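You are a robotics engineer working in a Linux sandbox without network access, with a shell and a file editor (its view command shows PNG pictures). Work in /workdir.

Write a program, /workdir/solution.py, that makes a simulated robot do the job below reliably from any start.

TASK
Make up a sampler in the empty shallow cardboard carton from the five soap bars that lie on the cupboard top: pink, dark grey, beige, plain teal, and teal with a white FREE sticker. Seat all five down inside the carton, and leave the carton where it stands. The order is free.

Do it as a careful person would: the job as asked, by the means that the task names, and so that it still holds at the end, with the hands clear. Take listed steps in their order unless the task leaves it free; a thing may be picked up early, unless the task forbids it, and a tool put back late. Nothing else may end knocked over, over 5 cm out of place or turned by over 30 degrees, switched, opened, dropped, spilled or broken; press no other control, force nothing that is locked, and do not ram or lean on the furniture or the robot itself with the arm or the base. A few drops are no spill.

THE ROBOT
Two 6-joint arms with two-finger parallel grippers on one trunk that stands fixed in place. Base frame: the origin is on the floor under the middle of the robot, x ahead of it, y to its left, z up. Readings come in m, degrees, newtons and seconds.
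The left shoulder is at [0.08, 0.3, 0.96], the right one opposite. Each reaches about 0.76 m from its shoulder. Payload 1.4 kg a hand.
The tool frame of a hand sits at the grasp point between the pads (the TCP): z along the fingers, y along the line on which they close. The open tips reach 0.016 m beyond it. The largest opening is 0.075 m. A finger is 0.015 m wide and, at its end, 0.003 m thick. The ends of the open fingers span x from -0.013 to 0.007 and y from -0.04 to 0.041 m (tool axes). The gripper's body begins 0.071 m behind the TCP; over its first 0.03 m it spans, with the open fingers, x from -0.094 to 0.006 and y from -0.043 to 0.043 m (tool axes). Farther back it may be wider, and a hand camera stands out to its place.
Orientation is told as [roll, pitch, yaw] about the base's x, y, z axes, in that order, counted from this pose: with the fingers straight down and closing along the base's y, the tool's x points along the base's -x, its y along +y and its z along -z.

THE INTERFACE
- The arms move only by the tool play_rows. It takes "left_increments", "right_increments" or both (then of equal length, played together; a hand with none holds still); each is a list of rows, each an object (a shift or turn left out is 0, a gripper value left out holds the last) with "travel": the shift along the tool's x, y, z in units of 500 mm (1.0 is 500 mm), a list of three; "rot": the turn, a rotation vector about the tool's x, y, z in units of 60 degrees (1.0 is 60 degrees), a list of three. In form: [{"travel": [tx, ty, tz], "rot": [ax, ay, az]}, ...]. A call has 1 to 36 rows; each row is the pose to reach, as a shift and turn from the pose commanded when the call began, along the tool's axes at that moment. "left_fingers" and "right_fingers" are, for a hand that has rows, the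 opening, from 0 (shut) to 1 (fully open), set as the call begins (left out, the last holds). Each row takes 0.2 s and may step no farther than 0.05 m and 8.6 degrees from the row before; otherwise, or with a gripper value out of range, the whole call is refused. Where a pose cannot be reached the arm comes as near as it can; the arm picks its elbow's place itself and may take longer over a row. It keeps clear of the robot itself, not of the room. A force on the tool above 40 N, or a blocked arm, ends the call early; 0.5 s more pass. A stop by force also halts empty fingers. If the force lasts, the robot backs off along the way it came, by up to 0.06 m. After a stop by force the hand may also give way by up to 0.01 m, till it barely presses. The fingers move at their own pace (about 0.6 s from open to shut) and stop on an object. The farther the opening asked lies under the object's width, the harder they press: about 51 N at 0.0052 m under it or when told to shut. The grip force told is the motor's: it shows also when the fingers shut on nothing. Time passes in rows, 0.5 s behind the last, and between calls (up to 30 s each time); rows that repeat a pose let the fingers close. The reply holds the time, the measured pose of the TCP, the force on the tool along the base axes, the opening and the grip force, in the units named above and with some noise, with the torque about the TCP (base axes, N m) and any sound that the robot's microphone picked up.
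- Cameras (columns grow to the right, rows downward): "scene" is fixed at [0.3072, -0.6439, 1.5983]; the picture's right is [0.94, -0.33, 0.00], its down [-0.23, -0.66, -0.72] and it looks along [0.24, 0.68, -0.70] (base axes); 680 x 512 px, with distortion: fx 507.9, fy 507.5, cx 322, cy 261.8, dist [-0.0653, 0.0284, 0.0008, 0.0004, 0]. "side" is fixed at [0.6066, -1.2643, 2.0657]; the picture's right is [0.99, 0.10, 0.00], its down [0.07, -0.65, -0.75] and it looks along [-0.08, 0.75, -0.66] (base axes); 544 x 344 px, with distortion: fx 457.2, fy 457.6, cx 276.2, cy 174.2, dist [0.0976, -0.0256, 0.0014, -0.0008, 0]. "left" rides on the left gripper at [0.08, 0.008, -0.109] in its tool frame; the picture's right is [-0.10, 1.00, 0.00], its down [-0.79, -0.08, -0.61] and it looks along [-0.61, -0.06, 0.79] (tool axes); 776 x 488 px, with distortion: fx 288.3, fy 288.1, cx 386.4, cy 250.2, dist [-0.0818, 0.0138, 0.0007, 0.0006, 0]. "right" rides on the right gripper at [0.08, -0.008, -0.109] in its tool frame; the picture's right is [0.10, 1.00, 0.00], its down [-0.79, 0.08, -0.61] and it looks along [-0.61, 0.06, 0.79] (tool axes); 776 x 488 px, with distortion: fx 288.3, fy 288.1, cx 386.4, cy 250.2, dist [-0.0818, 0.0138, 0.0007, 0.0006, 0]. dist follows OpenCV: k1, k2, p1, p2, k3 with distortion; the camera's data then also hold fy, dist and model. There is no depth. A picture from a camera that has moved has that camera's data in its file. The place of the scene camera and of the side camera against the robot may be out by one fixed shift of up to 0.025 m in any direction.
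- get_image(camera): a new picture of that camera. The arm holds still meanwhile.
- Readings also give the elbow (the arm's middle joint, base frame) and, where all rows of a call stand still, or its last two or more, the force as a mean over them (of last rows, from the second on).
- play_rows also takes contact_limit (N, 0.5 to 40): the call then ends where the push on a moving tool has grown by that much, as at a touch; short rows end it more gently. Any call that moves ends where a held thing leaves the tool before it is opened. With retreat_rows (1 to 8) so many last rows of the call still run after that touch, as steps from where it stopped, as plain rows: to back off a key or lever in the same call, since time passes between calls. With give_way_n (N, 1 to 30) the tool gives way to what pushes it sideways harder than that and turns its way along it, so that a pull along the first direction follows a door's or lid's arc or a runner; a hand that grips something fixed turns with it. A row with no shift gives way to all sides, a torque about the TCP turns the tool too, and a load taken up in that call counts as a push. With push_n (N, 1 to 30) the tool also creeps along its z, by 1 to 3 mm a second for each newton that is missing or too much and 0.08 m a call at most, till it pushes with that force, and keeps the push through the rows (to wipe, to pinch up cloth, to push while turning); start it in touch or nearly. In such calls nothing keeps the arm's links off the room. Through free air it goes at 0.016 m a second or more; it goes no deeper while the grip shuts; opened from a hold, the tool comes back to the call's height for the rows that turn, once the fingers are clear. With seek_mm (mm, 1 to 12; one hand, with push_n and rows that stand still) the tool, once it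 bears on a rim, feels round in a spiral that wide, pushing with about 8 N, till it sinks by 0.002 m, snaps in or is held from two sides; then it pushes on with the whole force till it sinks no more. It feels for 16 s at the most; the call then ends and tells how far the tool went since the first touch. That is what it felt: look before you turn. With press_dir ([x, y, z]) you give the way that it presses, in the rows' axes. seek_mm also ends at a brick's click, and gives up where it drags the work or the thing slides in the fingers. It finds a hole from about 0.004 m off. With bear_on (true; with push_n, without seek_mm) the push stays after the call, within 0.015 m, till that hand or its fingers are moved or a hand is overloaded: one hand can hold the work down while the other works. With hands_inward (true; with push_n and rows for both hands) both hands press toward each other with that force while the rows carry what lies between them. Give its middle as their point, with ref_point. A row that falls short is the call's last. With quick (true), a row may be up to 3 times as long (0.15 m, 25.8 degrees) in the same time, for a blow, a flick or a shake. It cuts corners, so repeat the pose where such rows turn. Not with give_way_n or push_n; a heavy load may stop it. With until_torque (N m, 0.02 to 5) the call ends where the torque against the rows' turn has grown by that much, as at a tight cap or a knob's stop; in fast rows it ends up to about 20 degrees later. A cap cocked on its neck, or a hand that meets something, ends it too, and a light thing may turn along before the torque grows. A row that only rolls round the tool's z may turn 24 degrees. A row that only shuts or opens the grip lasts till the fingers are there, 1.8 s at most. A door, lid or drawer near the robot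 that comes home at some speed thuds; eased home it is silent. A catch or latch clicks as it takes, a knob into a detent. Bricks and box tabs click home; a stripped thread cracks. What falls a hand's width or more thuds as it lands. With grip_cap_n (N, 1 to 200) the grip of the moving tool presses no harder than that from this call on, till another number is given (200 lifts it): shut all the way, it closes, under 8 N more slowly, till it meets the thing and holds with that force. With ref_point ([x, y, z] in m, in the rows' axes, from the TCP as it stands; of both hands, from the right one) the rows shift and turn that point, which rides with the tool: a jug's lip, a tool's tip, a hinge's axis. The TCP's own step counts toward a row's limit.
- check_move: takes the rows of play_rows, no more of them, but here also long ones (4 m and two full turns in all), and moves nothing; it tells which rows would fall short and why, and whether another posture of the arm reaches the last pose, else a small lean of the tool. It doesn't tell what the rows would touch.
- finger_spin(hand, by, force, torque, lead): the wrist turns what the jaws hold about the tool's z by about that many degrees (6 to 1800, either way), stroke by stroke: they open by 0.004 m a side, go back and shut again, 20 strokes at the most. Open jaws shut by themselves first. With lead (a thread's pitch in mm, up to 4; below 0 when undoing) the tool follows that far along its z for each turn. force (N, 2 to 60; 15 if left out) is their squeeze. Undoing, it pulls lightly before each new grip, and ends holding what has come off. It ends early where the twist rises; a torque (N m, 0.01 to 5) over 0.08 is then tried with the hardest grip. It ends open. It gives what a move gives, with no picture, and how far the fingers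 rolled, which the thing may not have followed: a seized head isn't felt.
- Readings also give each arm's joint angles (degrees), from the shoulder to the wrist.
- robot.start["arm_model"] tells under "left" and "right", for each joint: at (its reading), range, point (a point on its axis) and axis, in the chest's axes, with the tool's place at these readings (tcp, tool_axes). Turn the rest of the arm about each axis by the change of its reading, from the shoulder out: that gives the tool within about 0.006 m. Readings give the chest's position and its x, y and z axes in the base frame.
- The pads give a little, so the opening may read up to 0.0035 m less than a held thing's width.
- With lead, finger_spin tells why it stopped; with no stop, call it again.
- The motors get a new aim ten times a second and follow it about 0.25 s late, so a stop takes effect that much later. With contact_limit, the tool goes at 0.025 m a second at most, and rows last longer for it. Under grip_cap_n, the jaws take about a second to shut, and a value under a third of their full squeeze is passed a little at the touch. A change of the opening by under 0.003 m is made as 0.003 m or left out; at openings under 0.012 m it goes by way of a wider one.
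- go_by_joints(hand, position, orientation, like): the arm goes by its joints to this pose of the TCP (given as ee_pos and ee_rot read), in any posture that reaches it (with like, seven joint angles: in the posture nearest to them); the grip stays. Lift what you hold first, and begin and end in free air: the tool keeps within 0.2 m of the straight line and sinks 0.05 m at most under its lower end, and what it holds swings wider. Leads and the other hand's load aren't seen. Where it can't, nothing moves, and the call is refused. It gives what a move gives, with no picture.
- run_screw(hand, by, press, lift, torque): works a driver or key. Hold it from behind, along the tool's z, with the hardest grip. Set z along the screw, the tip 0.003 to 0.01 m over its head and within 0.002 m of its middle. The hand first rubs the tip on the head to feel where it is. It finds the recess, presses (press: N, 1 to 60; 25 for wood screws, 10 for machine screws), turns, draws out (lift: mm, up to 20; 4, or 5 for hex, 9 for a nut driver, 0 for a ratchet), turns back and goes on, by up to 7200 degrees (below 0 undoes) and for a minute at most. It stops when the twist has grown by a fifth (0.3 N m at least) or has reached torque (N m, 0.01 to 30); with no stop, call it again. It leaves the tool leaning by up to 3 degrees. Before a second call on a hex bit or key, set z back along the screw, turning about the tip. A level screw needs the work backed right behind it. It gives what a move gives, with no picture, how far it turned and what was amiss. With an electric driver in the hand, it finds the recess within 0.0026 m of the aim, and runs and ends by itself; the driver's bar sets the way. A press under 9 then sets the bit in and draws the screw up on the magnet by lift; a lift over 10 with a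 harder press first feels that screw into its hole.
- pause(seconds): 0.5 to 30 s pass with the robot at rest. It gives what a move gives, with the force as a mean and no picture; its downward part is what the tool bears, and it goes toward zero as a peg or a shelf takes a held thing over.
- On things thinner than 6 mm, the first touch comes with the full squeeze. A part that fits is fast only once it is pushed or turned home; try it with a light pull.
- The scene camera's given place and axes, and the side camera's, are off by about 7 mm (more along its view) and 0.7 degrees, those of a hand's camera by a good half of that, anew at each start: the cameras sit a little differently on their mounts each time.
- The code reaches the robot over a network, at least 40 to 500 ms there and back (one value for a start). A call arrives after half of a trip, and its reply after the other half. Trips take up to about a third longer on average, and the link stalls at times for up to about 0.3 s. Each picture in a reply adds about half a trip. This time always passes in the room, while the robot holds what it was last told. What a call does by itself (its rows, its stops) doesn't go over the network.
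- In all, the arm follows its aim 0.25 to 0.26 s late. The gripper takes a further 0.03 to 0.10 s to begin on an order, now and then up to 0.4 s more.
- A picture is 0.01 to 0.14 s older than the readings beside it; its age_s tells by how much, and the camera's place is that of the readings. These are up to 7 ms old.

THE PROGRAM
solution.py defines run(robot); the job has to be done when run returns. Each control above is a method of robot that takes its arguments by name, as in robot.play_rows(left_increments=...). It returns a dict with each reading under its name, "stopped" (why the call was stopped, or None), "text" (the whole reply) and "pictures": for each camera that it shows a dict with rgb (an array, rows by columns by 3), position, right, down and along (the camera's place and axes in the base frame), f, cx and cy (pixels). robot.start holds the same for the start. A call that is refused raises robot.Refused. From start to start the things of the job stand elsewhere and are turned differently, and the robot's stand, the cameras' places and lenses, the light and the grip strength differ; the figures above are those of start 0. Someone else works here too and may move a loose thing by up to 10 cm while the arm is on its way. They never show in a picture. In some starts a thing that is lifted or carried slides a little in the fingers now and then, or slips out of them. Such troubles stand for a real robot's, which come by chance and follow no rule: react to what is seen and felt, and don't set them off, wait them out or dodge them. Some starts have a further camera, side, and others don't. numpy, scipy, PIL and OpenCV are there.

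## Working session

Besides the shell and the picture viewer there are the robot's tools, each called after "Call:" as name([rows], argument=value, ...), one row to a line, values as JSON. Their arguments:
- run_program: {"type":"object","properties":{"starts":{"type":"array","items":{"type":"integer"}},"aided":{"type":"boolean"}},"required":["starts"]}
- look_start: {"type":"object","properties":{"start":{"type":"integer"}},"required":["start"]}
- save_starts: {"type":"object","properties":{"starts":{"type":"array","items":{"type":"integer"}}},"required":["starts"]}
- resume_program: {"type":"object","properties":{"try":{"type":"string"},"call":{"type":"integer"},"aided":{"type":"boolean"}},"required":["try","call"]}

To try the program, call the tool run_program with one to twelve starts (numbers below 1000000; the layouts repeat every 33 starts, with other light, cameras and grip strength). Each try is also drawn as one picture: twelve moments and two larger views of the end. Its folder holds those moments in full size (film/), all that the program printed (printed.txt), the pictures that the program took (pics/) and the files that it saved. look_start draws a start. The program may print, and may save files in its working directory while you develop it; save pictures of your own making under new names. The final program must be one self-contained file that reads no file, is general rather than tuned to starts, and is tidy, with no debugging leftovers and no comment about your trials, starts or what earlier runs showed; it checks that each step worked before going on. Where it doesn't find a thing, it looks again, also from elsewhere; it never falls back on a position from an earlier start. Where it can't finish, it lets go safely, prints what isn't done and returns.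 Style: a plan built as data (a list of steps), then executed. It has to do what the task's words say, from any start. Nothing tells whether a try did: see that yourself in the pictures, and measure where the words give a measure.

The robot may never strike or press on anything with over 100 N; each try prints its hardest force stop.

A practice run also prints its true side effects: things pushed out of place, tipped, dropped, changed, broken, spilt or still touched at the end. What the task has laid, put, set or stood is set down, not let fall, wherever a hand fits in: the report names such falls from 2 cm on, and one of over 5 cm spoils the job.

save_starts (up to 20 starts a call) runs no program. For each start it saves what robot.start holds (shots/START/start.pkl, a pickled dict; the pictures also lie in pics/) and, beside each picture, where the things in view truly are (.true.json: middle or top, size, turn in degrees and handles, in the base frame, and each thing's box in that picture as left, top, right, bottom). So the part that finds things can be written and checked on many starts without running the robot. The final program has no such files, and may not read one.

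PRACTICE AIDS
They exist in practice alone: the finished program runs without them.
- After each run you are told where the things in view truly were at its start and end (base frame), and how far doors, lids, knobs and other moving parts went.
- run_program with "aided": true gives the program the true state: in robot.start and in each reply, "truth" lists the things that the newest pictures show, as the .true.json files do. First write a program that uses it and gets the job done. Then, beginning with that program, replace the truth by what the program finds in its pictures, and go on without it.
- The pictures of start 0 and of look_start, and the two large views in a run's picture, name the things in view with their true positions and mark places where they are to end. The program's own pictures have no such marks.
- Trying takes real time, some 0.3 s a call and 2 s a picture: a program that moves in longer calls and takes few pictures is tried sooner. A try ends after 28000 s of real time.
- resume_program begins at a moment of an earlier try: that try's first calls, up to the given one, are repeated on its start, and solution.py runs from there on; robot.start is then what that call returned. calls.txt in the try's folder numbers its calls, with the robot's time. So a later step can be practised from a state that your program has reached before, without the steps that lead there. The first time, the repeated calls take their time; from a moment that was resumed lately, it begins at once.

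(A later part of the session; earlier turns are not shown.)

```bash
cd /workdir; cat src/30_world.py
```

```text
# ------------------------------------------------------------------------------------- world

WOBBLE = np.repeat([0.003, 0.0008], 3)        # what the arm model leaves unexplained in one view
SURE = 0.92                                   # quality from which one fit is believed by itself
DOUBT = np.repeat([0.2, 0.03], 3)             # how wrong the first guess of a pose may be
# Where to seek a thing that has not been seen since it was moved.
JOLTS = rigid(np.outer([0, 0.18, -0.18, 0, 0, 0.36, -0.36], UP), np.outer([0, 0, 0, 0.01, -0.01, 0, 0], (0, 1, 0)))

# Planes in which a fallen bar's label may lie, about the place where it fell, and the grid laid in them.
FALLS = [rigid(heading * UP) @ rigid((tilt, 0, 0)) @ rigid(shift=offset * UP)
         for tilt, sides, layers in zip(np.radians([0, 25, 50, 85]), (1, 8, 10, 12), (2, 3, 5, 5))
         for heading in np.arange(sides) * 2 * np.pi / sides for offset in (np.arange(layers) - layers / 2 + 0.5) * 0.035]
FALL_GRID = lattice(*[np.arange(-50, 51) * CELL] * 2).reshape(101, 101, 2)


class Stay:
    """A thing for as long as it lies in one place."""

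    def __init__(self, name, pose, sighted=False):
        self.name, self.pose, self.first, self.sighted = name, pose, pose, sighted


class Sighting:
    """A fit as a whitened measurement of a pose in the camera's frame."""

    def __init__(self, stay, seen, fit):
        values, vectors = np.linalg.eigh(fit.hessian)
        values = np.sqrt(np.maximum(values, 1e-6))
        self.stay, self.seen, self.unseen = stay, seen, inv(seen)
        self.root, self.rest = (vectors * values).T, vectors.T @ fit.gradient / values

    def misfit(self, pose):
        return self.root @ unscrew(self.unseen @ pose) + self.rest

    def surprise(self, view):
        """By how many standard deviations this differs from what was known before."""
        pose = inv(view.pose) @ self.stay.pose
        slack = self.root @ np.c_[adjoint(inv(pose)) * 1.5 * WOBBLE, np.diag(np.repeat([0.015, 0.001], 3))]
        misfit = self.misfit(pose)
        return np.sqrt(misfit @ np.linalg.solve(np.eye(6) + slack @ slack.T, misfit))


class World:
    """What is known of the things and of the arms' errors, fitted to all views together."""

    def __init__(self, arms):
        self.arms, self.views, self.stays, self.grippers = arms, [], {}, {}
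        self.ground, self.clutter = np.zeros((0, 1, 2), np.float32), {}
        self.faces = dict.fromkeys(NAMES, FRONT)    # which face of each bar is up
        self.astray = {}                            # bars that may have tumbled, and about where

    def poses(self):
        return {name: stay.pose for name, stay in self.stays.items()}

    def flattened(self):
        """The poses of all things, with those that lie nearly flat laid exactly so."""
        rests = {name: self.resting(stay)[0] for name, stay in self.stays.items()}
        return self.clutter | {name: rests[name] if pose[2, 2] > 0.995 and gap(pose, rests[name]) < 0.006 else pose
                               for name, pose in self.poses().items()}

    def note_ground(self):
        """Widen the part of the top that is known to bear things."""
        feet = [put(pose, corners(half_of(name)))[:, None, :2]
                for name, pose in self.poses().items() if name == "carton" or abs(pose[2, 3] - TOP - BAR[2]) < 0.004]
        self.ground = cv2.convexHull(np.float32(np.concatenate([self.ground, *feet])))

    def solids(self, but=()):
        return [box for name, stay in self.stays.items() if name not in but for box in solids_of(name, stay.pose)]

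    def resting(self, stay):
        """The nearest pose in which the thing would lie flat on something, and how surely it does."""
        x, y, z = stay.pose[:3, 3]
        levels, spread = [TOP + half_of(stay.name)[2]], 1.0
        if stay.name != "carton" and "carton" in self.stays and in_carton(self.stays["carton"].pose, stay.pose):
            levels, spread = FLOOR + BAR[2] * np.array([1, 3, 5]), 4.0
        if stay.name in self.astray and not lies_flat(stay.first):
            spread = 200.0
        level = min(levels, key=lambda height: abs(height - z))
        return flat(x, y, level, yaw_of(stay.pose)), np.array([0.006, 0.006, 1, 1, 1, 0.0004]) * spread

    def solve(self, tolerances=(4, 4, 4)):
        """Robust least squares over the arms' errors, each view's wobble and each thing's pose."""
        stays = list({id(s.stay): s.stay for view in self.views for s in view.sightings}.values())
        sizes = [(arm, 18) for arm in self.arms] + [(item, 6) for item in self.views + stays]
        ends = np.cumsum([size for _, size in sizes])
        place = {item: np.arange(end - size, end) for (item, size), end in zip(sizes, ends)}
        for tolerance in tolerances:
            hessian, gradient = np.eye(ends[-1]), np.zeros(ends[-1])

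            def add(index, change, misfit, scale=np.inf):
                weighted = change.T / (1 + misfit @ misfit / scale**2)
                hessian[np.ix_(index, index)] += weighted @ change
                gradient[index] += weighted @ misfit

            for arm in self.arms:
                pivot = rigid(shift=arm.foot)
                errors = np.r_[unscrew(inv(pivot) @ arm.base @ pivot), arm.zeros, unscrew(arm.seat)]
                add(place[arm], np.diag(1 / arm.SPREAD), errors / arm.SPREAD)
                if arm in self.grippers:
                    own, mount = self.grippers[arm], arm.mount @ arm.seat
                    add(place[arm][12:], -own.root @ adjoint(mount), own.misfit(inv(mount)))
            for view in self.views:
                arm = view.arm
                add(place[view], np.diag(1 / WOBBLE), unscrew(view.wobble) / WOBBLE)
                frames = [adjoint(arm.base @ frame) for frame in arm.frames(view.joints + arm.zeros)[:6]]
                moves = np.column_stack([frames[0], *[f[:, :3] @ axis for f, axis in zip(frames, arm.AXES)],
                                         adjoint(view.pose), adjoint(view.pose)])
                for sighting in view.sightings:
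                    pose = sighting.stay.pose
                    add(np.r_[place[arm], place[view], place[sighting.stay]],
                        sighting.root @ np.c_[-adjoint(inv(pose)) @ moves, np.eye(6)],
                        sighting.misfit(inv(view.pose) @ pose), tolerance)
            for stay in stays:
                rest, spread = self.resting(stay)
                add(place[stay], np.diag(1 / spread), unscrew(inv(rest) @ stay.pose) / spread, tolerance)
                add(place[stay], np.diag(1 / DOUBT), unscrew(inv(stay.first) @ stay.pose) / DOUBT)
            step = -np.linalg.solve(hessian, gradient)
            for arm in self.arms:
                base, zeros, seat = step[place[arm]].reshape(3, 6)
                pivot = rigid(shift=arm.foot)
                arm.base = arm.base @ pivot @ screw(base) @ inv(pivot)
                arm.zeros, arm.seat = arm.zeros + zeros, arm.seat @ screw(seat)
            for view in self.views:
                view.wobble = view.wobble @ screw(step[place[view]])
                view.locate()
            for stay in stays:
                stay.pose = stay.pose @ screw(step[place[stay]])

    def read(self, reader, search, hiding=()):
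        """Fits of the things in one view: where they are expected, and with search wherever else."""
        fits = []
        for name, stay in self.stays.items():
            fit = reader.fit_carton if name == "carton" else functools.partial(reader.fit_bar, self.faces[name])
            solids = [*self.solids([name]), *hiding]
            tries = (fit(stay.pose @ jolt, solids) for jolt in JOLTS[:1 if stay.sighted else None])
            fits += itertools.islice(filter(None, tries), 1)
        for _, seed in reader.label_seeds(FRONT, rigid(shift=(TOP + 0.022) * UP)) if search else ():
            if not any(overlap(seed, fit.pose) for fit in fits if fit.name != "carton" and fit.quality > SURE):
                fits += filter(None, [reader.fit_bar(FRONT, seed, self.solids(but=NAMES))])
        return [fit for fit in fits if fit.name == "carton" or not any(
            other.name != "carton" and other.quality > fit.quality and overlap(fit.pose, other.pose) for other in fits)]

    def packed(self):
        """The bars in the carton, in its frame."""
        carton = self.poses().get("carton")
        return {name: inv(carton) @ pose for name, pose in self.poses().items()
                if name != "carton" and carton is not None and in_carton(carton, pose)}

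    def begin(self, name, fit):
        """A new stay of a thing, where a fit shows it."""
        self.stays[name], self.faces[name] = Stay(name, fit.pose, sighted=True), fit.face
        return self.stays[name]

    def observe(self, reader, search=False, hiding=()):
        """Take in one more view and tell what it shows; a thing that has moved begins a new stay."""
        view, carton, packed = reader.view, self.stays["carton"], self.packed()
        expected, strays = {}, {}
        for fit in self.read(reader, search, hiding):
            there = [name for name, stay in self.stays.items()
                     if alike(name, stay.pose, fit, 0.014 if stay.sighted or fit.name not in name else 0.07)]
            if there:
                expected[there[0]] = fit
            elif fit.name == "carton" or fit.quality > SURE and fit.name in NAMES:
                strays[fit.name] = fit
        fits = {**strays, **expected}
        for name, fit in fits.items():
            sighting = Sighting(self.stays.get(name), inv(view.pose) @ fit.pose, fit)
            known = sighting.stay and sighting.stay.sighted
            if not known or sighting.surprise(view) > (5 if fit.quality > 0.85 else 8):
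                sighting.stay = self.begin(name, fit)
            view.sightings.append(sighting)
        self.views.append(view)
        self.solve()
        if self.stays["carton"] is not carton:
            self.stays.update({name: Stay(name, self.stays["carton"].pose @ pose)
                               for name, pose in packed.items() if name not in fits})
        return set(fits)

    def seen_from(self, view):
        """The things as the view's arm has to take them just there, its unexplained error included."""
        error = view.arm.camera(view.joints) @ inv(view.pose)
        return {name: error @ pose for name, pose in self.flattened().items()}

    def regroup(self, seen, before):
        """Make things of pairs (view, fit): one of those that agree, named by most of them."""
        groups, self.stays = [], {}
        for view, fit in sorted(seen, key=lambda pair: -pair[1].quality):
            group = next((g for g in groups if alike(g[0][1].name, g[0][1].pose, fit, 0.035)), None)
            groups.append([(view, fit)]) if group is None else group.append((view, fit))
        for group in sorted(groups, key=lambda g: -sum(fit.quality**12 for _, fit in g)):
            best = group[0][1]
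            votes = {name: sum((fit.name == name) + 0.1 * (fit.name.split()[-1] in name) for _, fit in group)
                     + 3 * (name in before and alike(name, before[name], best, 0.014))
                     for name in (*NAMES, "carton") if name not in self.stays}
            name = max(votes, key=votes.get, default=None)
            clash = any(overlap(best.pose, pose) and abs(best.pose[2, 3] - pose[2, 3]) < 0.014
                        for other, pose in self.poses().items() if "carton" not in (name, other))
            if votes.get(name) and not clash and (len(group) > 1 or best.quality > SURE):
                self.begin(name, best)
                for view, fit in group:
                    view.sightings.append(Sighting(self.stays[name], inv(view.pose) @ fit.pose, fit))

    def lose(self, name, hand):
        """Note that a bar may have tumbled: from where it lay, or else from the hand at this pose."""
        self.astray[name] = np.r_[self.poses().get(name, hand)[:2, 3], TOP + 0.037]

    def hunt(self, views, name):
        """Seek a fallen bar, whichever face it shows and however it leans; gives the fit that most views bear out."""
        def possible(pose, view):
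            taken = [s.stay.pose[:3, 3] for s in view.sightings if s.stay.name != "carton"]
            rays = np.array([pose[:3, 3], *taken]) - view.pose[:3, 3]
            rays /= np.linalg.norm(rays, axis=1, keepdims=True)
            return (TOP + 0.003 < pose[2, 3] < RIM + 0.03 and (rays[1:] @ rays[0] < 0.997).all()
                    and all(gap(pose, other) > 0.017 for known, other in self.poses().items() if known != "carton"))

        def support(fit):
            others = filter(None, (reader.fit_bar(fit.face, fit.pose, solids) for reader in readers))
            return sum(other.quality**8 for other in others if not differ(other.pose, fit.pose, 0.012, 12))

        point, solids, fits = self.astray[name], self.solids(), []
        readers = map(Reader, sorted(views, key=lambda view: np.linalg.norm(view.pose[:3, 3] - point)))
        readers = [reader for reader in readers if reader.visible(point[None, None], []).all()][:12]
        for reader, face in itertools.product(readers, (FRONT, BACK)):
            seeds = [seed for plane in FALLS for seed in reader.label_seeds(face, shifted(plane, point), FALL_GRID)]
            seeds = [pose for _, pose in sorted(seeds, key=lambda seed: -seed[0]) if possible(pose, reader.view)]
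            fits += [fit for fit in (reader.fit_bar(face, seed, solids) for seed in seeds[:8])
                     if fit and fit.name in name and possible(fit.pose, reader.view)]
        ranked = [(support(fit), fit) for fit in sorted(fits, key=lambda fit: -fit.quality)[:30]]
        total, best = max(ranked, key=lambda pair: pair[0], default=(0, None))
        return best if total > 0.6 else None

    def survey(self, views):
        """Take in views of a still scene afresh, going over them again as the arms become better known."""
        before, packed = self.poses(), self.packed()
        self.views += [view for view in views if view not in self.views]
        for arm in self.arms:
            fit = arm not in self.grippers and fit_gripper([view for view in views if view.arm is arm])
            if fit:
                self.grippers[arm] = Sighting(None, fit.pose, fit)
                arm.seat = inv(fit.pose @ arm.mount)
        for turn in range(3):
            for view in views:
                view.sightings = []
                view.locate()
            self.regroup([(view, fit) for view in views for fit in self.read(Reader(view), turn < 2)], before)
            self.solve((1000, 300, 100, 30, 10, 4, 4))
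            if turn < 2 and "carton" not in self.stays:
                pose = find_carton(np.mean([Reader(view).carton_votes() for view in views], axis=0))
                if pose is not None:
                    self.stays["carton"] = Stay("carton", aligned(pose, before.get("carton", pose)))
            for name in self.astray:
                fit = turn == 1 and name not in self.stays and self.hunt(views, name)
                if fit:
                    before[name] = self.begin(name, fit).pose
        self.astray = {name: point for name, point in self.astray.items()
                       if name not in self.stays or not lies_flat(self.stays[name].first)}
        if "carton" in self.stays:
            for name, pose in packed.items():
                self.stays.setdefault(name, Stay(name, self.stays["carton"].pose @ pose))
            self.note_ground()
            self.clutter = {Clutter(views, self.poses(), self.ground): rigid(shift=(TOP + CARTON[2]) * UP)}


def alike(name, pose, fit, within):
    """Whether a fit may be of the thing that lies at this pose."""
    distance, angle = apart(pose, fit.pose)
    return (name == "carton") == (fit.name == "carton") and distance < within and angle < 0.5


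def overlap(pose, other):
    """Whether of two bars lying so one would hide the other's label."""
    return np.linalg.norm(pose[:2, 3] - other[:2, 3]) < 0.04


def in_carton(carton, pose):
    return (abs((inv(carton) @ pose)[:2, 3]) < CARTON[:2]).all()
```

```bash
cd /workdir; cat src/50_plan.py
```

```text
# ---------------------------------------------------------------------------------- planning

# action is "carry" (how: the grip) or "shove" (how: the stroke); goal is in the carton's frame.
Step = namedtuple("Step", "action name arm how goal")
RELAY, DRAW = 2.5, 6.0                        # costs of setting a bar down on the way, and of shoving it
EASE = 1.5, 2.0                               # cost up to which setting down is easy, by layer
INSIDE = CARTON[:2] - WALL


def level_of(carton, pose):
    """The layer (0 or 1) in which a bar lies flat inside the carton, else None."""
    local = put(inv(carton) @ pose, corners(BAR))
    if (abs(local[:, :2]) < CARTON[:2] + 0.003).all() and local[:, 2].max() < CARTON[2] - 0.005:
        return int(local[:, 2].mean() + CARTON[2] > WALL + 2 * BAR[2]) if lies_flat(pose) else None


def slot_grid(level, yaws, spacing):
    """Poses in which a bar could lie in one layer, in the carton's frame."""
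    slots = []
    for yaw in np.radians(yaws):
        play = INSIDE - 0.004 - abs(flat(0, 0, 0, yaw)[:2, :2]) @ BAR[:2]
        if play.min() >= 0:
            axes = [np.linspace(-p, p, 1 + 2 * round(p / spacing)) for p in play]
            slots.append(rigid((0, 0, yaw), lattice(*axes, [WALL + BAR[2] * (1 + 2 * level) - CARTON[2]])))
    return np.concatenate(slots)


SLOTS = slot_grid(0, (0, 75, 90, 105), 0.006), slot_grid(1, range(0, 180, 15), 0.009)


def finger_room(slots, others):
    """For each pair of bars, the gap that is left between them for a finger."""
    def one_way(a, b):
        points = put(inv(a)[:, None] @ b, corners(BAR)[::2])[..., :2]
        gaps = np.maximum(points.min(2), -points.max(2)) - BAR[:2]
        return np.maximum(gaps[..., 0] + 0.006, gaps[..., 1])
    return np.minimum(one_way(slots, others), one_way(others, slots).T)


def footing(slots, bars):
    """How far each slot's middle lies within what these bars would hold up."""
    spots = lattice(np.linspace(-0.054, 0.054, 19), np.linspace(-0.027, 0.027, 10), [0])
    borne = np.zeros((len(slots), len(spots)), bool)
    for bar in bars:
        borne |= (abs(put(inv(bar) @ slots, spots)[..., :2]) < BAR[:2] - 0.002).all(2)
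    angles = np.linspace(0, 2 * np.pi, 16, endpoint=False)
    outwards = spots[:, :2] @ np.array([np.cos(angles), np.sin(angles)])
    return np.where(borne[..., None], outwards, -1).max(1).min(1)


def pushes_on(bar, spots, slants, lengths):
    """Strokes against the ends of a bar and against spots along its sides."""
    sides = [((x, y * BAR[1], 0), -y * np.pi / 2) for x in spots for y in (-1, 1)]
    sides += [((x * BAR[0], y / 2, 0), (1 + x) * np.pi / 2) for x in (-1, 1) for y in spots]
    return [Stroke(bar[:3, :3] @ spot, length * flat(0, 0, 0, yaw_of(bar) + inward + slant)[:3, 0], False)
            for spot, inward in sides for slant in np.radians(slants) for length in lengths]


def drags_on(bar, spots, lengths):
    """Strokes to all sides from what is uppermost over spots along a bar."""
    height = (BAR / np.maximum(abs(bar[2, :3]), 1e-6)).min()
    return [Stroke(spot * bar[:3, 0] + height * UP, length * flat(0, 0, 0, heading)[:3, 0], True)
            for spot in spots for heading in np.radians(range(0, 360, 30)) for length in lengths]


def slides(bar, strokes, radius):
    """The poses that a bar passes through, by stroke, guess and time; friction holds it at about that radius."""
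    spot, travel, drag = (np.array(column)[:, None] for column in zip(*strokes))
    guesses = np.array([[-1], [0], [1]])
    spot = spot + 0.002 * guesses * np.cross(UP, travel) / np.linalg.norm(travel, axis=2, keepdims=True)
    lever, step, turn, poses = spot, travel / 6 * np.where(drag[..., None], 0.75 + 0.25 * guesses, 1), 0, []
    for count in range(1, 7):
        turn = turn + UP * np.cross(lever, step) / (radius**2 + (spot**2).sum(2, keepdims=True))
        lever = put(rigid(turn), spot[..., None, :])[..., 0, :]
        poses.append(rigid(turn, bar[:3, 3] + spot + count * step - lever) @ shifted(bar, -bar[:3, 3]))
    return np.stack(poses, 2)


def squareness(bar, stroke, end):
    """Cosine of the angle at which a stroke meets the side of the bar, at its beginning or at its end."""
    inward = -np.trunc(stroke.spot @ bar[:3, :3] / BAR * 1.001)
    return min(pose[:3, :3] @ inward @ stroke.travel for pose in (bar, end)) / np.linalg.norm(stroke.travel)


class Planner:
    """Builds the list of steps that fills the carton: three bars on its floor and two on them."""

    def __init__(self, world, failures, slipped):
        self.arms, self.ground, self.failures = world.arms, world.ground, failures
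        self.things, self.slipped, self.margins = world.flattened(), set(slipped), ROOMY
        self.carton = self.things["carton"]
        self.away = self.carton[:3, 0] * np.sign(self.carton[:2, 0] @ self.carton[:2, 3])

    def plan(self):
        """The steps as far as they can be foreseen, which is up to the first shove."""
        plan = []
        while len(plan) < 12 and all(step.action == "carry" for step in plan):
            steps = self.clear_up() or self.next_steps()
            if not steps:
                break
            for step in steps:
                self.things[step.name] = self.carton @ step.goal
                self.slipped.discard(step.name)
            plan += steps
        return plan

    def bars(self, level):
        return [name for name in NAMES if name in self.things and level_of(self.carton, self.things[name]) == level]

    def loose(self):
        """The bars that lie flat on the top."""
        return [name for name in self.bars(None)
                if lies_flat(self.things[name]) and not in_carton(self.carton, self.things[name])]

    def without(self, *names):
        return {name: pose for name, pose in self.things.items() if name not in names}

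    def clear_up(self):
        """Lay a bar that has fallen into the carton, or leans anywhere, back on the top; or else dislodge it."""
        strays = (self.slipped & self.things.keys()).union(self.bars(None)).difference(self.loose())
        for name in sorted(strays, key=lambda name: -self.things[name][2, 3]):
            for self.margins in (ROOMY, TIGHT):
                spots, resting = self.spots(self.without(name))
                costs = self.picking(name)[..., None] + resting
                if np.isfinite(costs.min()):
                    best = costs.min((0, 1)).argmin()
                    return [self.carry(name, costs[..., best], spots[best])]
            steps = name in self.bars(None) and self.dislodge(name)
            if steps:
                return steps
        return None

    def next_steps(self):
        """Fill the layer at ease if that can be; else by feeding bars in and pushing them on; else anyhow."""
        level, loose = int(len(self.bars(0)) >= 3), self.loose()
        slots, count = SLOTS[level], min(len(loose), 2 if level else 3 - len(self.bars(0)))
        feed = slots[(abs(slots[:, 0, 0]) < 0.01) & (abs(slots[:, 1, 3]) < 0.008)
                     & (abs(self.depth(slots) + 0.025) < 0.03)]
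        for self.margins in (ROOMY, TIGHT):
            picking, draw = {name: self.picking(name) for name in loose}, functools.cache(self.draw)
            fill = functools.partial(self.fill, picking, draw)
            if any(np.isfinite(costs.min()) for costs in picking.values()):
                steps = (fill(level, slots, count, EASE[level]) or self.push(level) or fill(level, feed, 1, EASE[level])
                         or fill(level, slots, count) or fill(level, feed, 1))
            else:
                steps = next(filter(None, map(draw, loose)), None)
            if steps or not loose:
                return steps
        return fill(level, slots, 1) or fill(1 - level, SLOTS[1 - level], 1)

    def depth(self, slots):
        """How far along the carton the slots lie, counted away from the robot."""
        return slots[..., 0, 3] * (self.carton[:3, 0] @ self.away)

    def each_grip(self, cost):
        return np.array([[cost(arm, grip) for grip in GRIPS] for arm in self.arms])

    def failed(self, arm, grip):
        return [step for step in self.failures if step.arm is arm and step.how is grip]

    def picking(self, name):
        """What it costs to take the bar, by arm and grip."""
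        def cost(arm, grip):
            setback = sum(step.name == name for step in self.failed(arm, grip))
            return pick_option(arm, grip, self.things[name], self.without(name), self.margins).cost + setback
        return self.each_grip(cost)

    def placing(self, poses, things, slants=SLANTS):
        """What it costs to set a bar down, by arm, grip and pose."""
        def cost(arm, grip):
            setback = sum(np.linalg.norm((self.carton @ step.goal - poses)[:, :3, 3], axis=1) < 0.015
                          for step in self.failed(arm, grip))
            return place_options(arm, grip, poses, things, self.margins, slants).cost + 0.7 * setback
        return self.each_grip(cost)

    def wobbliness(self, level, slots):
        """Cost of lying insecurely on the layer below."""
        if level and len(slots):
            return squeeze(footing(slots, [self.things[name] for name in self.bars(0)]), 0.012, 0.024)
        return np.zeros(len(slots))

    def fill(self, picking, draw, level, slots, count, limit=np.inf):
        """Choose count slots of a layer and loose bars for them; gives the steps for the first."""
        loose, slots = list(picking), self.carton @ slots
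        if self.bars(level):
            slots = slots[finger_room(slots, np.array([self.things[n] for n in self.bars(level)])).min(1) > 0.006]
        wobbly = self.wobbliness(level, slots)
        slots, wobbly = slots[np.isfinite(wobbly)], wobbly[np.isfinite(wobbly)]
        if not len(slots):
            return None
        fixed, costs = self.without(*loose), []
        placing = self.placing(slots, fixed) + wobbly
        usable = placing.min((0, 1)) < limit
        slots, placing = slots[usable], placing[..., usable]
        for name in loose:
            picks = picking[name][..., None]
            if np.isinf(picks.min()):           # to be drawn to the arm of its side, and best left till last
                own = np.array([[[arm.side * self.things[name][1, 3] >= 0]] for arm in self.arms])
                picks = np.where(own, DRAW + 10 * slots[:, 0, 3], np.inf)
            costs.append(np.minimum((picks + placing).min((0, 1)), picks.min((0, 1)) + RELAY + placing.min((0, 1))))
        for pairs in best_sets(np.array(costs), 2.5 * squeeze(finger_room(slots, slots), 0.010, 0.020), count)[:60:4]:
            bars, chosen = zip(*sorted(pairs, key=lambda pair: -slots[pair[1], 0, 3]))
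            name, chosen = loose[bars[0]], slots[list(chosen)]
            if all(self.placing(chosen[[k]], {**fixed, **dict(enumerate(chosen[:k]))}).min() < limit + 0.5
                   for k in range(1, count)):
                steps = draw(name) if np.isinf(picking[name].min()) else self.move(name, picking[name], chosen[0])
                if steps:
                    return steps
        return None

    def carry(self, name, costs, pose):
        """The step that carries a bar to a pose with the cheapest arm and grip."""
        arm, grip = np.unravel_index(costs.argmin(), costs.shape)
        return Step("carry", name, self.arms[arm], GRIPS[grip], inv(self.carton) @ pose)

    def move(self, name, picking, slot):
        """Carry a bar to its slot, if need be by way of a spot where it can be taken afresh."""
        others = self.without(name)
        placing = self.placing(slot[None], others)[..., 0]
        direct = picking + placing
        if direct.min() > picking.min() + RELAY + placing.min():
            spots, resting = self.spots(others)
            first, second = picking[..., None] + resting, placing[..., None] + resting
            total = first.min((0, 1)) + second.min((0, 1))
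            if total.min() < direct.min():
                best = (total + np.linalg.norm(spots[:, :3, 3] - self.things[name][:3, 3], axis=1)).argmin()
                return [self.carry(name, first[..., best], spots[best]), self.carry(name, second[..., best], slot)]
        return [self.carry(name, direct, slot)] if np.isfinite(direct.min()) else None

    def spots(self, things):
        """Free places on the top, and what it costs to set a bar down there or take it up, by arm and grip."""
        grid = lattice(np.arange(0.3, 0.72, 0.03), np.arange(-0.4, 0.41, 0.04), np.radians(range(0, 180, 20)))
        spots = rigid(np.outer(grid[:, 2], UP), grid * (1, 1, 0) + (TOP + BAR[2]) * UP)
        unsafe = squeeze(self.footprint_room(spots, things), 0.015, 0.016) + squeeze(self.on_ground(spots), 0.03, 0.031)
        keep = np.argsort(unsafe)[:max(np.isfinite(unsafe).sum(), 1)]
        return spots[keep], self.placing(spots[keep], things, [(0, 0)]) + unsafe[keep]

    def on_ground(self, poses):
        """How far the poses lie within the part of the top that things have been seen standing on."""
        return np.array([cv2.pointPolygonTest(self.ground, tuple(pose[:2, 3]), True) for pose in poses])

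    def footprint_room(self, poses, things):
        room = clearance(put(poses, BAR_POINTS), things)
        return np.where([in_carton(self.carton, pose) for pose in poses], -1, room)

    def draw(self, name):
        """Shove a bar that cannot be taken towards where it can."""
        def remoteness(poses):
            turns = abs((yaw_of(poses)[:, None] - yaw_of(spots) + np.pi / 2) % np.pi - np.pi / 2)
            ways = np.linalg.norm(poses[:, None, :2, 3] - spots[:, :2, 3], axis=2) + 0.04 * turns
            return (3 + resting.min((0, 1)) / 2 + 30 * ways).min(1)

        bar, others = self.things[name], self.without(name)
        spots, resting = self.spots(others)
        strokes = (pushes_on(bar, (-0.04, -0.02, 0, 0.02, 0.04), (-30, 0, 30), (0.03, 0.06, 0.09))
                   + drags_on(bar, (-0.035, 0, 0.035), (0.045, 0.08)))
        ways = slides(bar, strokes, 0.064)
        ends = ways[:, :, -1].reshape(-1, 4, 4)
        room = self.footprint_room(ways.reshape(-1, 4, 4), others).reshape(len(ways), -1).min(1)
        room -= min(self.footprint_room(bar[None], others)[0] - 0.008, 0)
        costs = np.minimum(self.placing(ends, others, [(0, 0)]).min((0, 1)), remoteness(ends)).reshape(-1, 3).mean(1)
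        costs[costs > remoteness(bar[None]) - 0.3] = np.inf
        costs += 2 * squeeze(room, 0.001, 0.015) + squeeze(self.on_ground(ways[:, 1, -1]), 0.005, 0.03)
        costs += [2 * max(0.9 - squareness(bar, stroke, end), 0) for stroke, end in zip(strokes, ways[:, 1, -1])]
        return self.shove(name, strokes, ways[:, 1, -1], 2 * costs, others)

    def dislodge(self, name):
        """Drag a bar that leans, or stands on edge, to where it has most room to lie flat."""
        bar, others = self.things[name], self.without(name)
        strokes = drags_on(bar, (-0.025, 0, 0.025), [0.05])
        height = FLOOR + 3 * BAR[2] if in_carton(self.carton, bar) else TOP + BAR[2]
        ends = np.array([flat(*(bar[:3, 3] + 0.75 * stroke.travel)[:2], height, yaw_of(bar)) for stroke in strokes])
        points = put(inv(self.carton) @ ends, corners(BAR))
        room = ((INSIDE - abs(points[..., :2])).min((1, 2)) if in_carton(self.carton, bar)
                else self.footprint_room(ends, others))
        costs = 300 * (room.max() - room) + squeeze(self.on_ground(ends), -0.02, 0.02)
        return self.shove(name, strokes, ends, costs, others)

    def span(self, poses):
        """Where bars begin and end along the carton, and how much room they leave to its sides."""
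        points = put(poses, corners(BAR)) - self.carton[:3, 3]
        depths = points @ self.away
        return depths.min(-1), depths.max(-1), INSIDE[1] - abs(points @ self.carton[:3, 1]).max(-1)

    def row(self, level):
        """The bars of a layer, nearest first."""
        return sorted(self.bars(level), key=lambda name: self.span(self.things[name])[0])

    def push(self, level):
        """Push the bars of a layer on along the carton, so that the next has room within reach."""
        row = self.row(level)
        if not row or self.bars(level + 1):
            return None
        (rear, *rears), (_, *fronts), (beside, *_) = self.span(np.array([self.things[name] for name in row]))
        bar, lengths = self.things[row[0]], (0.012, 0.02, 0.03, 0.04)
        strokes = pushes_on(bar, np.arange(-0.036, 0.037, 0.003), (-15, 0, 15), lengths)
        ways = slides(bar, strokes, 0.02)
        behind, ahead, aside = self.span(ways[:, :, -1])
        room = INSIDE[0] - ahead.max(1) - (sum(fronts) - sum(rears))
        gain = behind.mean(1) - rear
        costs = (squeeze(gain, 0.006, 0.008) - 80 * gain + squeeze(room, 0.002, 0.008)
                 + squeeze(aside.min(1) - min(beside - 0.004, 0), 0.002, 0.012))
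        costs[np.isfinite(costs)] += self.wobbliness(level, ways[np.isfinite(costs), 1, -1])
        by_length = costs.reshape(-1, len(lengths))
        by_length[by_length > by_length.min(0)] = np.inf
        return self.shove(row[0], strokes, ways[:, 1, -1], costs, self.without(*row))

    def shove(self, name, strokes, ends, costs, things):
        """The step for the stroke whose outcome and making cost least together."""
        best, steps = np.inf, None
        for at, arm in itertools.product(np.argsort(costs), self.arms):
            if costs[at] + 1 < best:
                failed = sum(step.action == "shove" and step.name == name and step.arm is arm
                             and step.how.drag == strokes[at].drag for step in self.failures)
                making = stroke_options(arm, self.things[name], strokes[at], things, self.margins)[0].cost + failed
                if costs[at] + making < best:
                    best, steps = costs[at] + making, [Step("shove", name, arm, strokes[at], inv(self.carton) @ ends[at])]
        return steps


def best_sets(costs, crowding, count):
    """Cheap ways to pair up to three bars with as many slots, best first; costs is by bar and slot."""
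    sets = []
    for first, added in enumerate(costs.min(0, initial=np.inf) + crowding):
        free = np.flatnonzero(np.isfinite(added))
        totals = (np.zeros(()), added[free], added[free, None] + added[free] + crowding[np.ix_(free, free)])[count - 1]
        if np.isfinite(totals).any():
            sets.append(sorted([first, *free[list(np.unravel_index(totals.argmin(), totals.shape))]]))
    ways = [(costs[bars, slots].sum() + sum(crowding[pair] for pair in itertools.combinations(slots, 2)), bars, slots)
            for slots in set(map(tuple, sets)) for bars in itertools.permutations(range(len(costs)), count)]
    cheapest_of = {slots: bars for _, bars, slots in sorted(ways, reverse=True)}
    return [list(zip(bars, slots)) for cost, bars, slots in sorted(ways) if cheapest_of[slots] == bars and cost < np.inf]
```

```bash
cd /workdir; cat src/40_reach.py src/60_motion.py
```

```text
# ----------------------------------------------------------------------- reach and clearance

RELEASE = 0.067                               # opening at which a bar is let go
TIP_HEIGHT = 0.002                            # of the fingertips over a gripped bar's underside
# Boxes (least corner, greatest corner) round the hand's plate, motor, camera stalk and camera.
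HAND_BOXES = (((-0.096, -0.046, -0.102), (0.008, 0.046, -0.071)),
              ((-0.080, -0.036, -0.210), (-0.008, 0.036, -0.102)),
              ((-0.008, -0.018, -0.148), (0.090, 0.018, -0.123)),
              ((0.073, -0.024, -0.136), (0.105, 0.024, -0.104)))


def box_edges(low, high):
    ends = lattice(*zip(low, high))
    return [(a, b) for a, b in itertools.combinations(ends, 2) if (a != b).sum() == 1]


@functools.lru_cache(maxsize=None)
def hand_points(width):
    """Points on the edges of the hand (tool frame)."""
    fingers = finger_points(width)
    edges = [pair for finger in fingers for a, b in zip(finger, finger[1:]) for pair in zip(a, b)]
    edges += [(piece[1], piece[3]) for finger in fingers for piece in finger[2:]]
    body = [edge for box in HAND_BOXES for edge in box_edges(*box)]
    return np.vstack([fingers.reshape(-1, 3), along_edges(edges, 0.007)[0], along_edges(body, 0.012)[0],
                      *[lattice(*zip(*box)) for box in HAND_BOXES]])


BAR_POINTS = np.vstack([corners(BAR), along_edges([e for e in box_edges(-BAR, BAR) if e[0][2] == e[1][2]], 0.012)[0]])


def clearance(points, things, rise=3):
    """How far sets of points (..., n, 3) stay from things; height over them counts rise times."""
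    least = np.full(points.shape[:-2], 0.05)
    for name, pose in things.items():
        half, local = half_of(name), put(inv(pose), points)
        beside = np.maximum(abs(local[..., 0]) - half[0], abs(local[..., 1]) - half[1])
        if name == "carton":
            beside = abs(beside + WALL / 2) - WALL / 2
        elif isinstance(name, Clutter):         # taken to be as tall as the carton
            half, beside = CARTON, name.distance(local)
        least = np.minimum(least, np.maximum(beside, rise * (local[..., 2] - half[2])).min(-1))
    return least


def lowest(poses, points):
    return (poses[..., 2, :3] @ points.T).min(-1) + poses[..., 2, 3]


def standing(poses, points, height):
    """The poses moved up or down until the lowest of the points is at that height."""
    poses = poses.copy()
    poses[..., 2, 3] += height - lowest(poses, points)
    return poses


def squeeze(room, least, ample):
    """Cost of having little room: none from ample on, 1 at least, impossible below."""
    return np.where(room < least, np.inf, (np.maximum(ample - room, 0) / (ample - least)) ** 2)


def grip_pose(lean, offset):
    """The tool in the frame of a bar that it holds across its width, short of its middle."""
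    pose = hand_pose((-offset, 0, 0), 0, np.radians(lean))
    return standing(pose, finger_points(2 * BAR[1]).reshape(-1, 3), TIP_HEIGHT - BAR[2])


GRIPS = [grip_pose(lean, offset) for lean in (0, 14, 26, 37, 46) for offset in (0, 0.018, 0.035)]
ENDS = rigid([(0, 0, 0), (0, 0, np.pi)])


# Least joint slack (radians), least and ample room (m), and how much height counts as room.
# A plan keeps something in hand for its execution.
Margins = namedtuple("Margins", "slack least ample rise", defaults=(0.01, 3))
ROOMY, TIGHT, DOING = Margins(0.02, 0.003), Margins(0.005, 0.0015), Margins(-0.01, 0.0005)
# A tool pose, the pose over it from which it is reached, and what that costs.
Option = namedtuple("Option", "cost tool over")


def hover(arm, tools, lifts, slack):
    """The poses lifted so, and drawn back towards the shoulder as far as the reach demands."""
    inward = arm.foot - tools[..., :3, 3]
    inward *= (1, 1, 0) / np.linalg.norm(inward[..., :2], axis=-1, keepdims=True)
    overs, short = tools.copy(), np.ones(len(tools), bool)
    for back in (0, 0.008, 0.016, 0.028, 0.045):
        overs[short, :3, 3] = (tools[:, :3, 3] + back * inward + lifts)[short]
        short[short] = arm.slack(overs[short]) < slack
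    return overs, ~short


def rate(arm, tools, points, things, margins, ceiling=RIM, upward=UP):
    """The options of bringing the points, which ride with the tool, from over the ceiling down to each pose."""
    slack, least, ample, rise = margins
    cost, overs = 0.6 * squeeze(arm.slack(tools), slack, 0.2), tools.copy()
    room, live = np.full(len(tools), -1.0), np.flatnonzero(np.isfinite(cost))
    if len(live):
        heights = tools[live, 2, :3] @ points.T + tools[live, 2, 3:]
        points = points[heights.min(0) < max(ceiling + 0.003 + ample / rise, heights.min(1).max() + 0.001)]
        room[live] = clearance(put(tools[live], points), things, rise)
        live = live[room[live] >= least]
    if len(live):
        lifts = np.outer(np.maximum(ceiling + 0.014 - lowest(tools[live], points), 0.01), upward / upward[2])
        overs[live], reached = hover(arm, tools[live], lifts, slack)
        room[live[~reached]] = -1
        way = (overs - tools)[:, :3, 3]
        aslant = live[way[live, :2].any(1)]
        for share in (0.2, 0.4, 0.6, 0.8):
            passing = put(tools[aslant], points) + share * way[aslant, None]
            room[aslant] = np.minimum(room[aslant], clearance(passing, things))
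    return Option(cost + 2 * squeeze(room, least, ample), tools, overs)


def cheapest(options, extra=0):
    cost = options.cost + extra
    return Option(*(column[cost.argmin()] for column in options._replace(cost=cost)))


def top_of(name, pose):
    return put(pose, corners(half_of(name)))[:, 2].max()


def above(things, height):
    """The things that stand up over this height."""
    return {name: pose for name, pose in things.items() if top_of(name, pose) > height + 0.008}


def pick_option(arm, grip, bar, things, margins):
    """The best way to take a bar with this grip; the closing fingers may turn it a little."""
    if bar[2, 2] < 0.55:
        return Option(np.inf, None, None)
    turns, pivot = np.radians([0, -7, 7]), rigid(shift=(grip[0, 3], 0, 0))
    bars = (bar @ ENDS[:, None] @ pivot @ rigid(np.outer(turns, UP)) @ inv(pivot)).reshape(-1, 4, 4)
    hand, ground = hand_points(OPEN), max(lowest(bar, BAR_POINTS), TOP)
    things = above(things, ground)
    shallower = np.maximum(ground + TIP_HEIGHT - lowest(bars @ grip, hand), 0) / bar[2, 2]    # if the bar leans
    tools = bars @ rigid(shift=np.outer(shallower, UP)) @ grip
    options = rate(arm, tools, hand, things, margins, max(top_of("bar", bar), RIM), bar[:3, 2])
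    room = clearance(put(bars, BAR_POINTS), things)
    jostling = squeeze(room if lies_flat(bar) else room - room[0], -0.004, 0)
    insecure = squeeze(-shallower, -0.009, -0.002) + 10 * abs(grip[0, 3])
    return cheapest(options, 3 * np.tile(abs(turns), 2) + jostling + insecure)


# Ways to hold a bar askew while setting it down: pitch (far end up) and roll, in degrees.
SLANTS = [(pitch, roll) for pitch in (0, 7, -7) for roll in (0, 7, -7, 14, -14, 20, -20)
          if abs(pitch) + abs(roll) <= 21]
FINE_SLANTS = lattice(np.arange(-9, 11, 3), np.arange(-21, 22, 3.5))


def place_options(arm, grip, slots, things, margins, slants=SLANTS):
    """For each slot of one level, the best way to set down a bar that is held with this grip."""
    hand = hand_points(RELEASE)
    points, body = np.vstack([hand, put(inv(grip), BAR_POINTS)]), hand[hand[:, 2] < -0.05]
    things = above(things, slots[0, 2, 3] - BAR[2])
    best = Option(np.full(len(slots), np.inf), slots.copy(), slots.copy())
    for end, (pitch, roll) in itertools.product(ENDS, np.radians(slants)):
        tool = standing(rigid((roll, 0, 0)) @ rigid((0, -pitch, 0)) @ grip, points, 0.0012 - BAR[2])
        fall = (tool @ inv(grip))[2, 3]
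        if min(0.018 - fall, lowest(tool, body) + BAR[2] - 0.003) > 1.2 * margins.least:
            options = rate(arm, slots @ (end @ tool), points, things, margins)
            options.cost[:] += 70 * (fall - 0.0012)
            better = options.cost < best.cost
            for kept, new in zip(best, options):
                kept[better] = new[better]
    return best


# A stroke of the shut fingers: the spot (from the bar's middle), its travel, and whether they
# drag the bar by its top instead of pushing its side.
Stroke = namedtuple("Stroke", "spot travel drag")
# Attitudes of the shut hand for a stroke: heading against the arm's own, lean, roll (degrees).
ATTITUDES = np.radians(lattice(range(-60, 61, 8), (0, 15, 25, 30, *range(35, 60, 3)), range(-102, 103, 12)))


def attitudes_at(arm, point, roll_limit=np.pi):
    """Poses of the hand at a point that are not far out of reach."""
    heading, lean, roll = ATTITUDES[abs(ATTITUDES[:, 2]) < roll_limit].T
    poses = hand_pose(point, heading + bearing(arm, point), lean) @ rigid(np.outer(roll, UP))
    return poses[arm.slack(poses) > -0.3]


def touching(arm, bar, spot):
    """Poses of the shut hand at a spot on a bar's side, how clumsy each is, and the way off the spot."""
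    points, ground = hand_points(0.0), bar[2, 3] - BAR[2]
    tips, body = points[points[:, 2] > -0.05], points[points[:, 2] <= -0.05]
    spot = spot @ bar[:3, :3]
    axis = np.argmax(abs(spot) / BAR)
    outward, sideways = bar[:3, axis] * np.sign(spot[axis]), bar[:3, 1 - axis]
    contact = bar[:3, 3] + BAR[axis] * outward + spot[1 - axis] * sideways
    attitudes = attitudes_at(arm, contact)
    tools = np.concatenate([standing(attitudes, tips, ground + height) for height in (0.0065, 0.009)])
    placed = put(tools, tips) - contact
    depth = np.where(placed[..., 2] < BAR[2] + 0.001, -placed @ outward, -np.inf)
    leading = depth > depth.max(1, keepdims=True) - 0.003
    beside = (placed @ sideways * leading).sum(1) / leading.sum(1)
    tools[:, :3, 3] += np.outer(depth.max(1), outward) - np.outer(beside, sideways)
    clumsy = (60 * (lowest(tools, tips) - ground) + squeeze(lowest(tools, body) - ground, 0.006, 0.015)
              + 2 * np.maximum(tools[:, :3, 2] @ outward, 0) + abs(tools[:, :3, 2] @ sideways)
              + squeeze(clearance(put(tools, body), {"bar": bar}), 0.003, 0.01))
    return tools[np.isfinite(clumsy)], clumsy[np.isfinite(clumsy)], outward


def pressing(arm, bar, spot):
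    """The same for a spot on a bar's top, where the pads hold only if the hand is hardly rolled."""
    points, contact = hand_points(0.0), bar[:3, 3] + spot
    tools = attitudes_at(arm, contact, 0.5)
    placed = put(tools, points[points[:, 2] > 0.01])
    tools[:, :3, 3] += contact - placed[np.arange(len(tools)), placed[..., 2].argmin(1)]
    clumsy = (squeeze(lowest(tools, points[points[:, 2] <= -0.05]) - TOP, 0.018, 0.035)
              + 2 * abs(tools[:, 2, 1]) + np.linalg.norm(tools[:, :2, 2], axis=1))
    return tools[np.isfinite(clumsy)], clumsy[np.isfinite(clumsy)], UP / 2


def stroke_options(arm, bar, stroke, things, margins):
    """The best way to make a stroke, as the options of its beginning and its end; the hand may turn between them."""
    def rated(tools):
        wider = Margins(margins.slack, margins.least + 0.005, 0.022, 1)
        return rate(arm, tools, hand_points(0.0), things, wider, max(top_of("bar", bar), RIM))

    tools, clumsy, outward = (pressing if stroke.drag else touching)(arm, bar, stroke.spot)
    if not len(tools):
        return [Option(np.inf, None, None)] * 2
    begins = rated(shifted(tools, 0.006 * outward))
    ends = rated(shifted(tools, stroke.travel)) if np.isfinite(begins.cost).any() else begins
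    some = np.argsort(begins.cost + clumsy)[:150]
    turns = np.arccos(np.clip((np.einsum("aij,bij->ab", tools[some, :3, :3], tools[:, :3, :3]) - 1) / 2, -1, 1))
    costs = (begins.cost + clumsy)[some, None] / 2 + (ends.cost + clumsy) / 2 + turns + 3 * turns**2
    best, first, last = np.inf, 0, 0
    for row, end in zip(*np.unravel_index(np.argsort(costs, axis=None)[:60], costs.shape)):
        if costs[row, end] < best:
            between = rated(blend(begins.tool[some[row]], ends.tool[end], np.arange(1, 6) / 6))
            best, first, last = min((best, first, last), (costs[row, end] + between.cost.max(), some[row], end))
    return Option(best, begins.tool[first], begins.over[first]), Option(best, ends.tool[last], ends.over[last])


def bearing(arm, point):
    return np.arctan2(point[..., 1] - arm.foot[1], point[..., 0] - arm.foot[0])


def vantages(arm, point):
    """Tool poses from which the hand's camera has the point in open view, from three sides."""
    for heading in bearing(arm, point) + np.radians([0, 30, -30]):
        for slant in np.radians(np.arange(22, 63, 8)):
            eye = point - 0.26 * np.array([np.sin(slant) * np.cos(heading), np.sin(slant) * np.sin(heading),
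                                           -np.cos(slant)])
            pose = hand_pose((0, 0, 0), heading, slant - np.radians(17))
            pose = shifted(pose, eye - (pose @ arm.mount)[:3, 3])
            if arm.slack(pose) > 0.05 and lowest(pose, hand_points(OPEN)) > RIM + 0.025:
                yield pose
                break


# ------------------------------------------------------------------------------------ motion

FRICTION = np.radians([0.2, 0.72, 0.3, 0.15, 0.3, 0.22])    # by how much each joint trails its aim


class Trouble(Exception):
    """A step went wrong, and the things may now lie anywhere."""


class Outdated(Trouble):
    """A step no longer fits the things as they have just been seen."""


class Driver:
    """Moves the arms to true poses, by way of their error models and readings."""

    def __init__(self, robot):
        self.robot, self.reply = robot, robot.start
        self.leads = {"left": np.zeros(6), "right": np.zeros(6)}

    def joints(self, arm):
        return arm.invert(arm.reading(self.reply))

    def tool(self, arm):
        return arm.tool(self.joints(arm))

    def width(self, arm):
        return self.reply[arm.name + "_width"]

    def view(self, arm):
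        return View(arm, self.robot.get_image(camera=arm.name)["pictures"][arm.name], self.width(arm))

    def led(self, arm, poses):
        """Steps to the poses, with each joint aimed ahead of its way by what friction holds it back."""
        joints, lead, steps = self.joints(arm), self.leads[arm.name], []
        origin = inv(arm.frames(joints + lead)[-1])
        for goal in arm.invert(np.array(poses)):
            joints, lead = goal, np.clip(lead + 2 * (goal - joints), -FRICTION, FRICTION)
            steps.append(unscrew(origin @ arm.frames(joints + lead)[-1]))
        self.leads[arm.name] = lead
        return steps

    def play(self, arm, poses, **options):
        """Pass through poses, given as they should read, and come to rest at the last."""
        poses = list(poses) + [poses[-1]]
        for first in range(0, len(poses), 36):
            steps = self.led(arm, poses[first:first + 36])
            rows = [{"travel": (s[3:] / 0.5).tolist(), "rot": (np.degrees(s[:3]) / 60).tolist()} for s in steps]
            try:
                self.reply = self.robot.play_rows(**{arm.name + "_increments": rows}, **options)
            except self.robot.Refused as refusal:
                raise Trouble(f"the {arm.name} arm refused to move: {refusal}") from refusal
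            if self.reply["stopped"]:
                raise Trouble(f"the {arm.name} arm was stopped: {self.reply['stopped']}")

    def follow(self, arm, way, stride, **options):
        """Play way(share), for share from 0 to 1, in as few rows as the stride allows."""
        for count in itertools.count(1):
            poses = [way(share) for share in np.linspace(0, 1, count + 1)]
            if all(np.all(np.less(apart(a, b), (stride, 4 * stride))) for a, b in zip(poses, poses[1:])):
                return self.play(arm, poses[1:], **options)

    def swing(self, arm, pose, points, ceiling):
        """Go by the joints, in an arc that keeps the points (tool frame) well over the ceiling."""
        begin, end = self.joints(arm), arm.joints_for(pose)
        length = max(apart(self.tool(arm), pose) * np.array([1, 0.1]))

        def way(share):
            joints = begin + share * (end - begin)
            tool = arm.tool(joints)
            lack = max(ceiling + 0.035 - lowest(tool, points), 0) * min(min(share, 1 - share) * length / 0.04, 1)
            joints[1] -= lack / np.linalg.norm(tool[:2, 3] - arm.foot[:2])
            return arm.frames(joints)[-1]

        self.follow(arm, way, 0.023)

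    def line(self, arm, pose, stride=0.015):
        begin, end = arm.reading(self.reply), arm.frames(arm.joints_for(pose))[-1]
        self.follow(arm, lambda share: blend(begin, end, share), stride)

    def settle(self, arm, pose, within=0.0015, tries=2):
        """Work off what the soft joints have left undone; tells how far off the tool remains."""
        for _ in range(tries):
            if np.all(np.less(apart(self.tool(arm), pose), (within, 7 * within))):
                break
            self.line(arm, pose)
        return gap(self.tool(arm), pose)

    def stages(self, arm, begin, end, shares):
        """Go along a line in stages, each of which makes up for what the last fell short."""
        for share in shares:
            self.line(arm, blend(begin, end, share))

    def drag(self, arm, pose):
        """Go along a line, bearing down lightly all the way."""
        begin, end = arm.reading(self.reply), arm.frames(arm.joints_for(pose))[-1]
        way = blend(begin, end, np.maximum(np.arange(-8, 17) / 16, 0))
        self.play(arm, way, push_n=2, press_dir=(-begin[2, :3]).tolist())

    def fingers(self, arm, width, rows=4):
        share = float(np.clip(width / OPEN, 0, 1))
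        self.play(arm, [arm.reading(self.reply)] * rows, **{arm.name + "_fingers": share})
        return self.width(arm)
```

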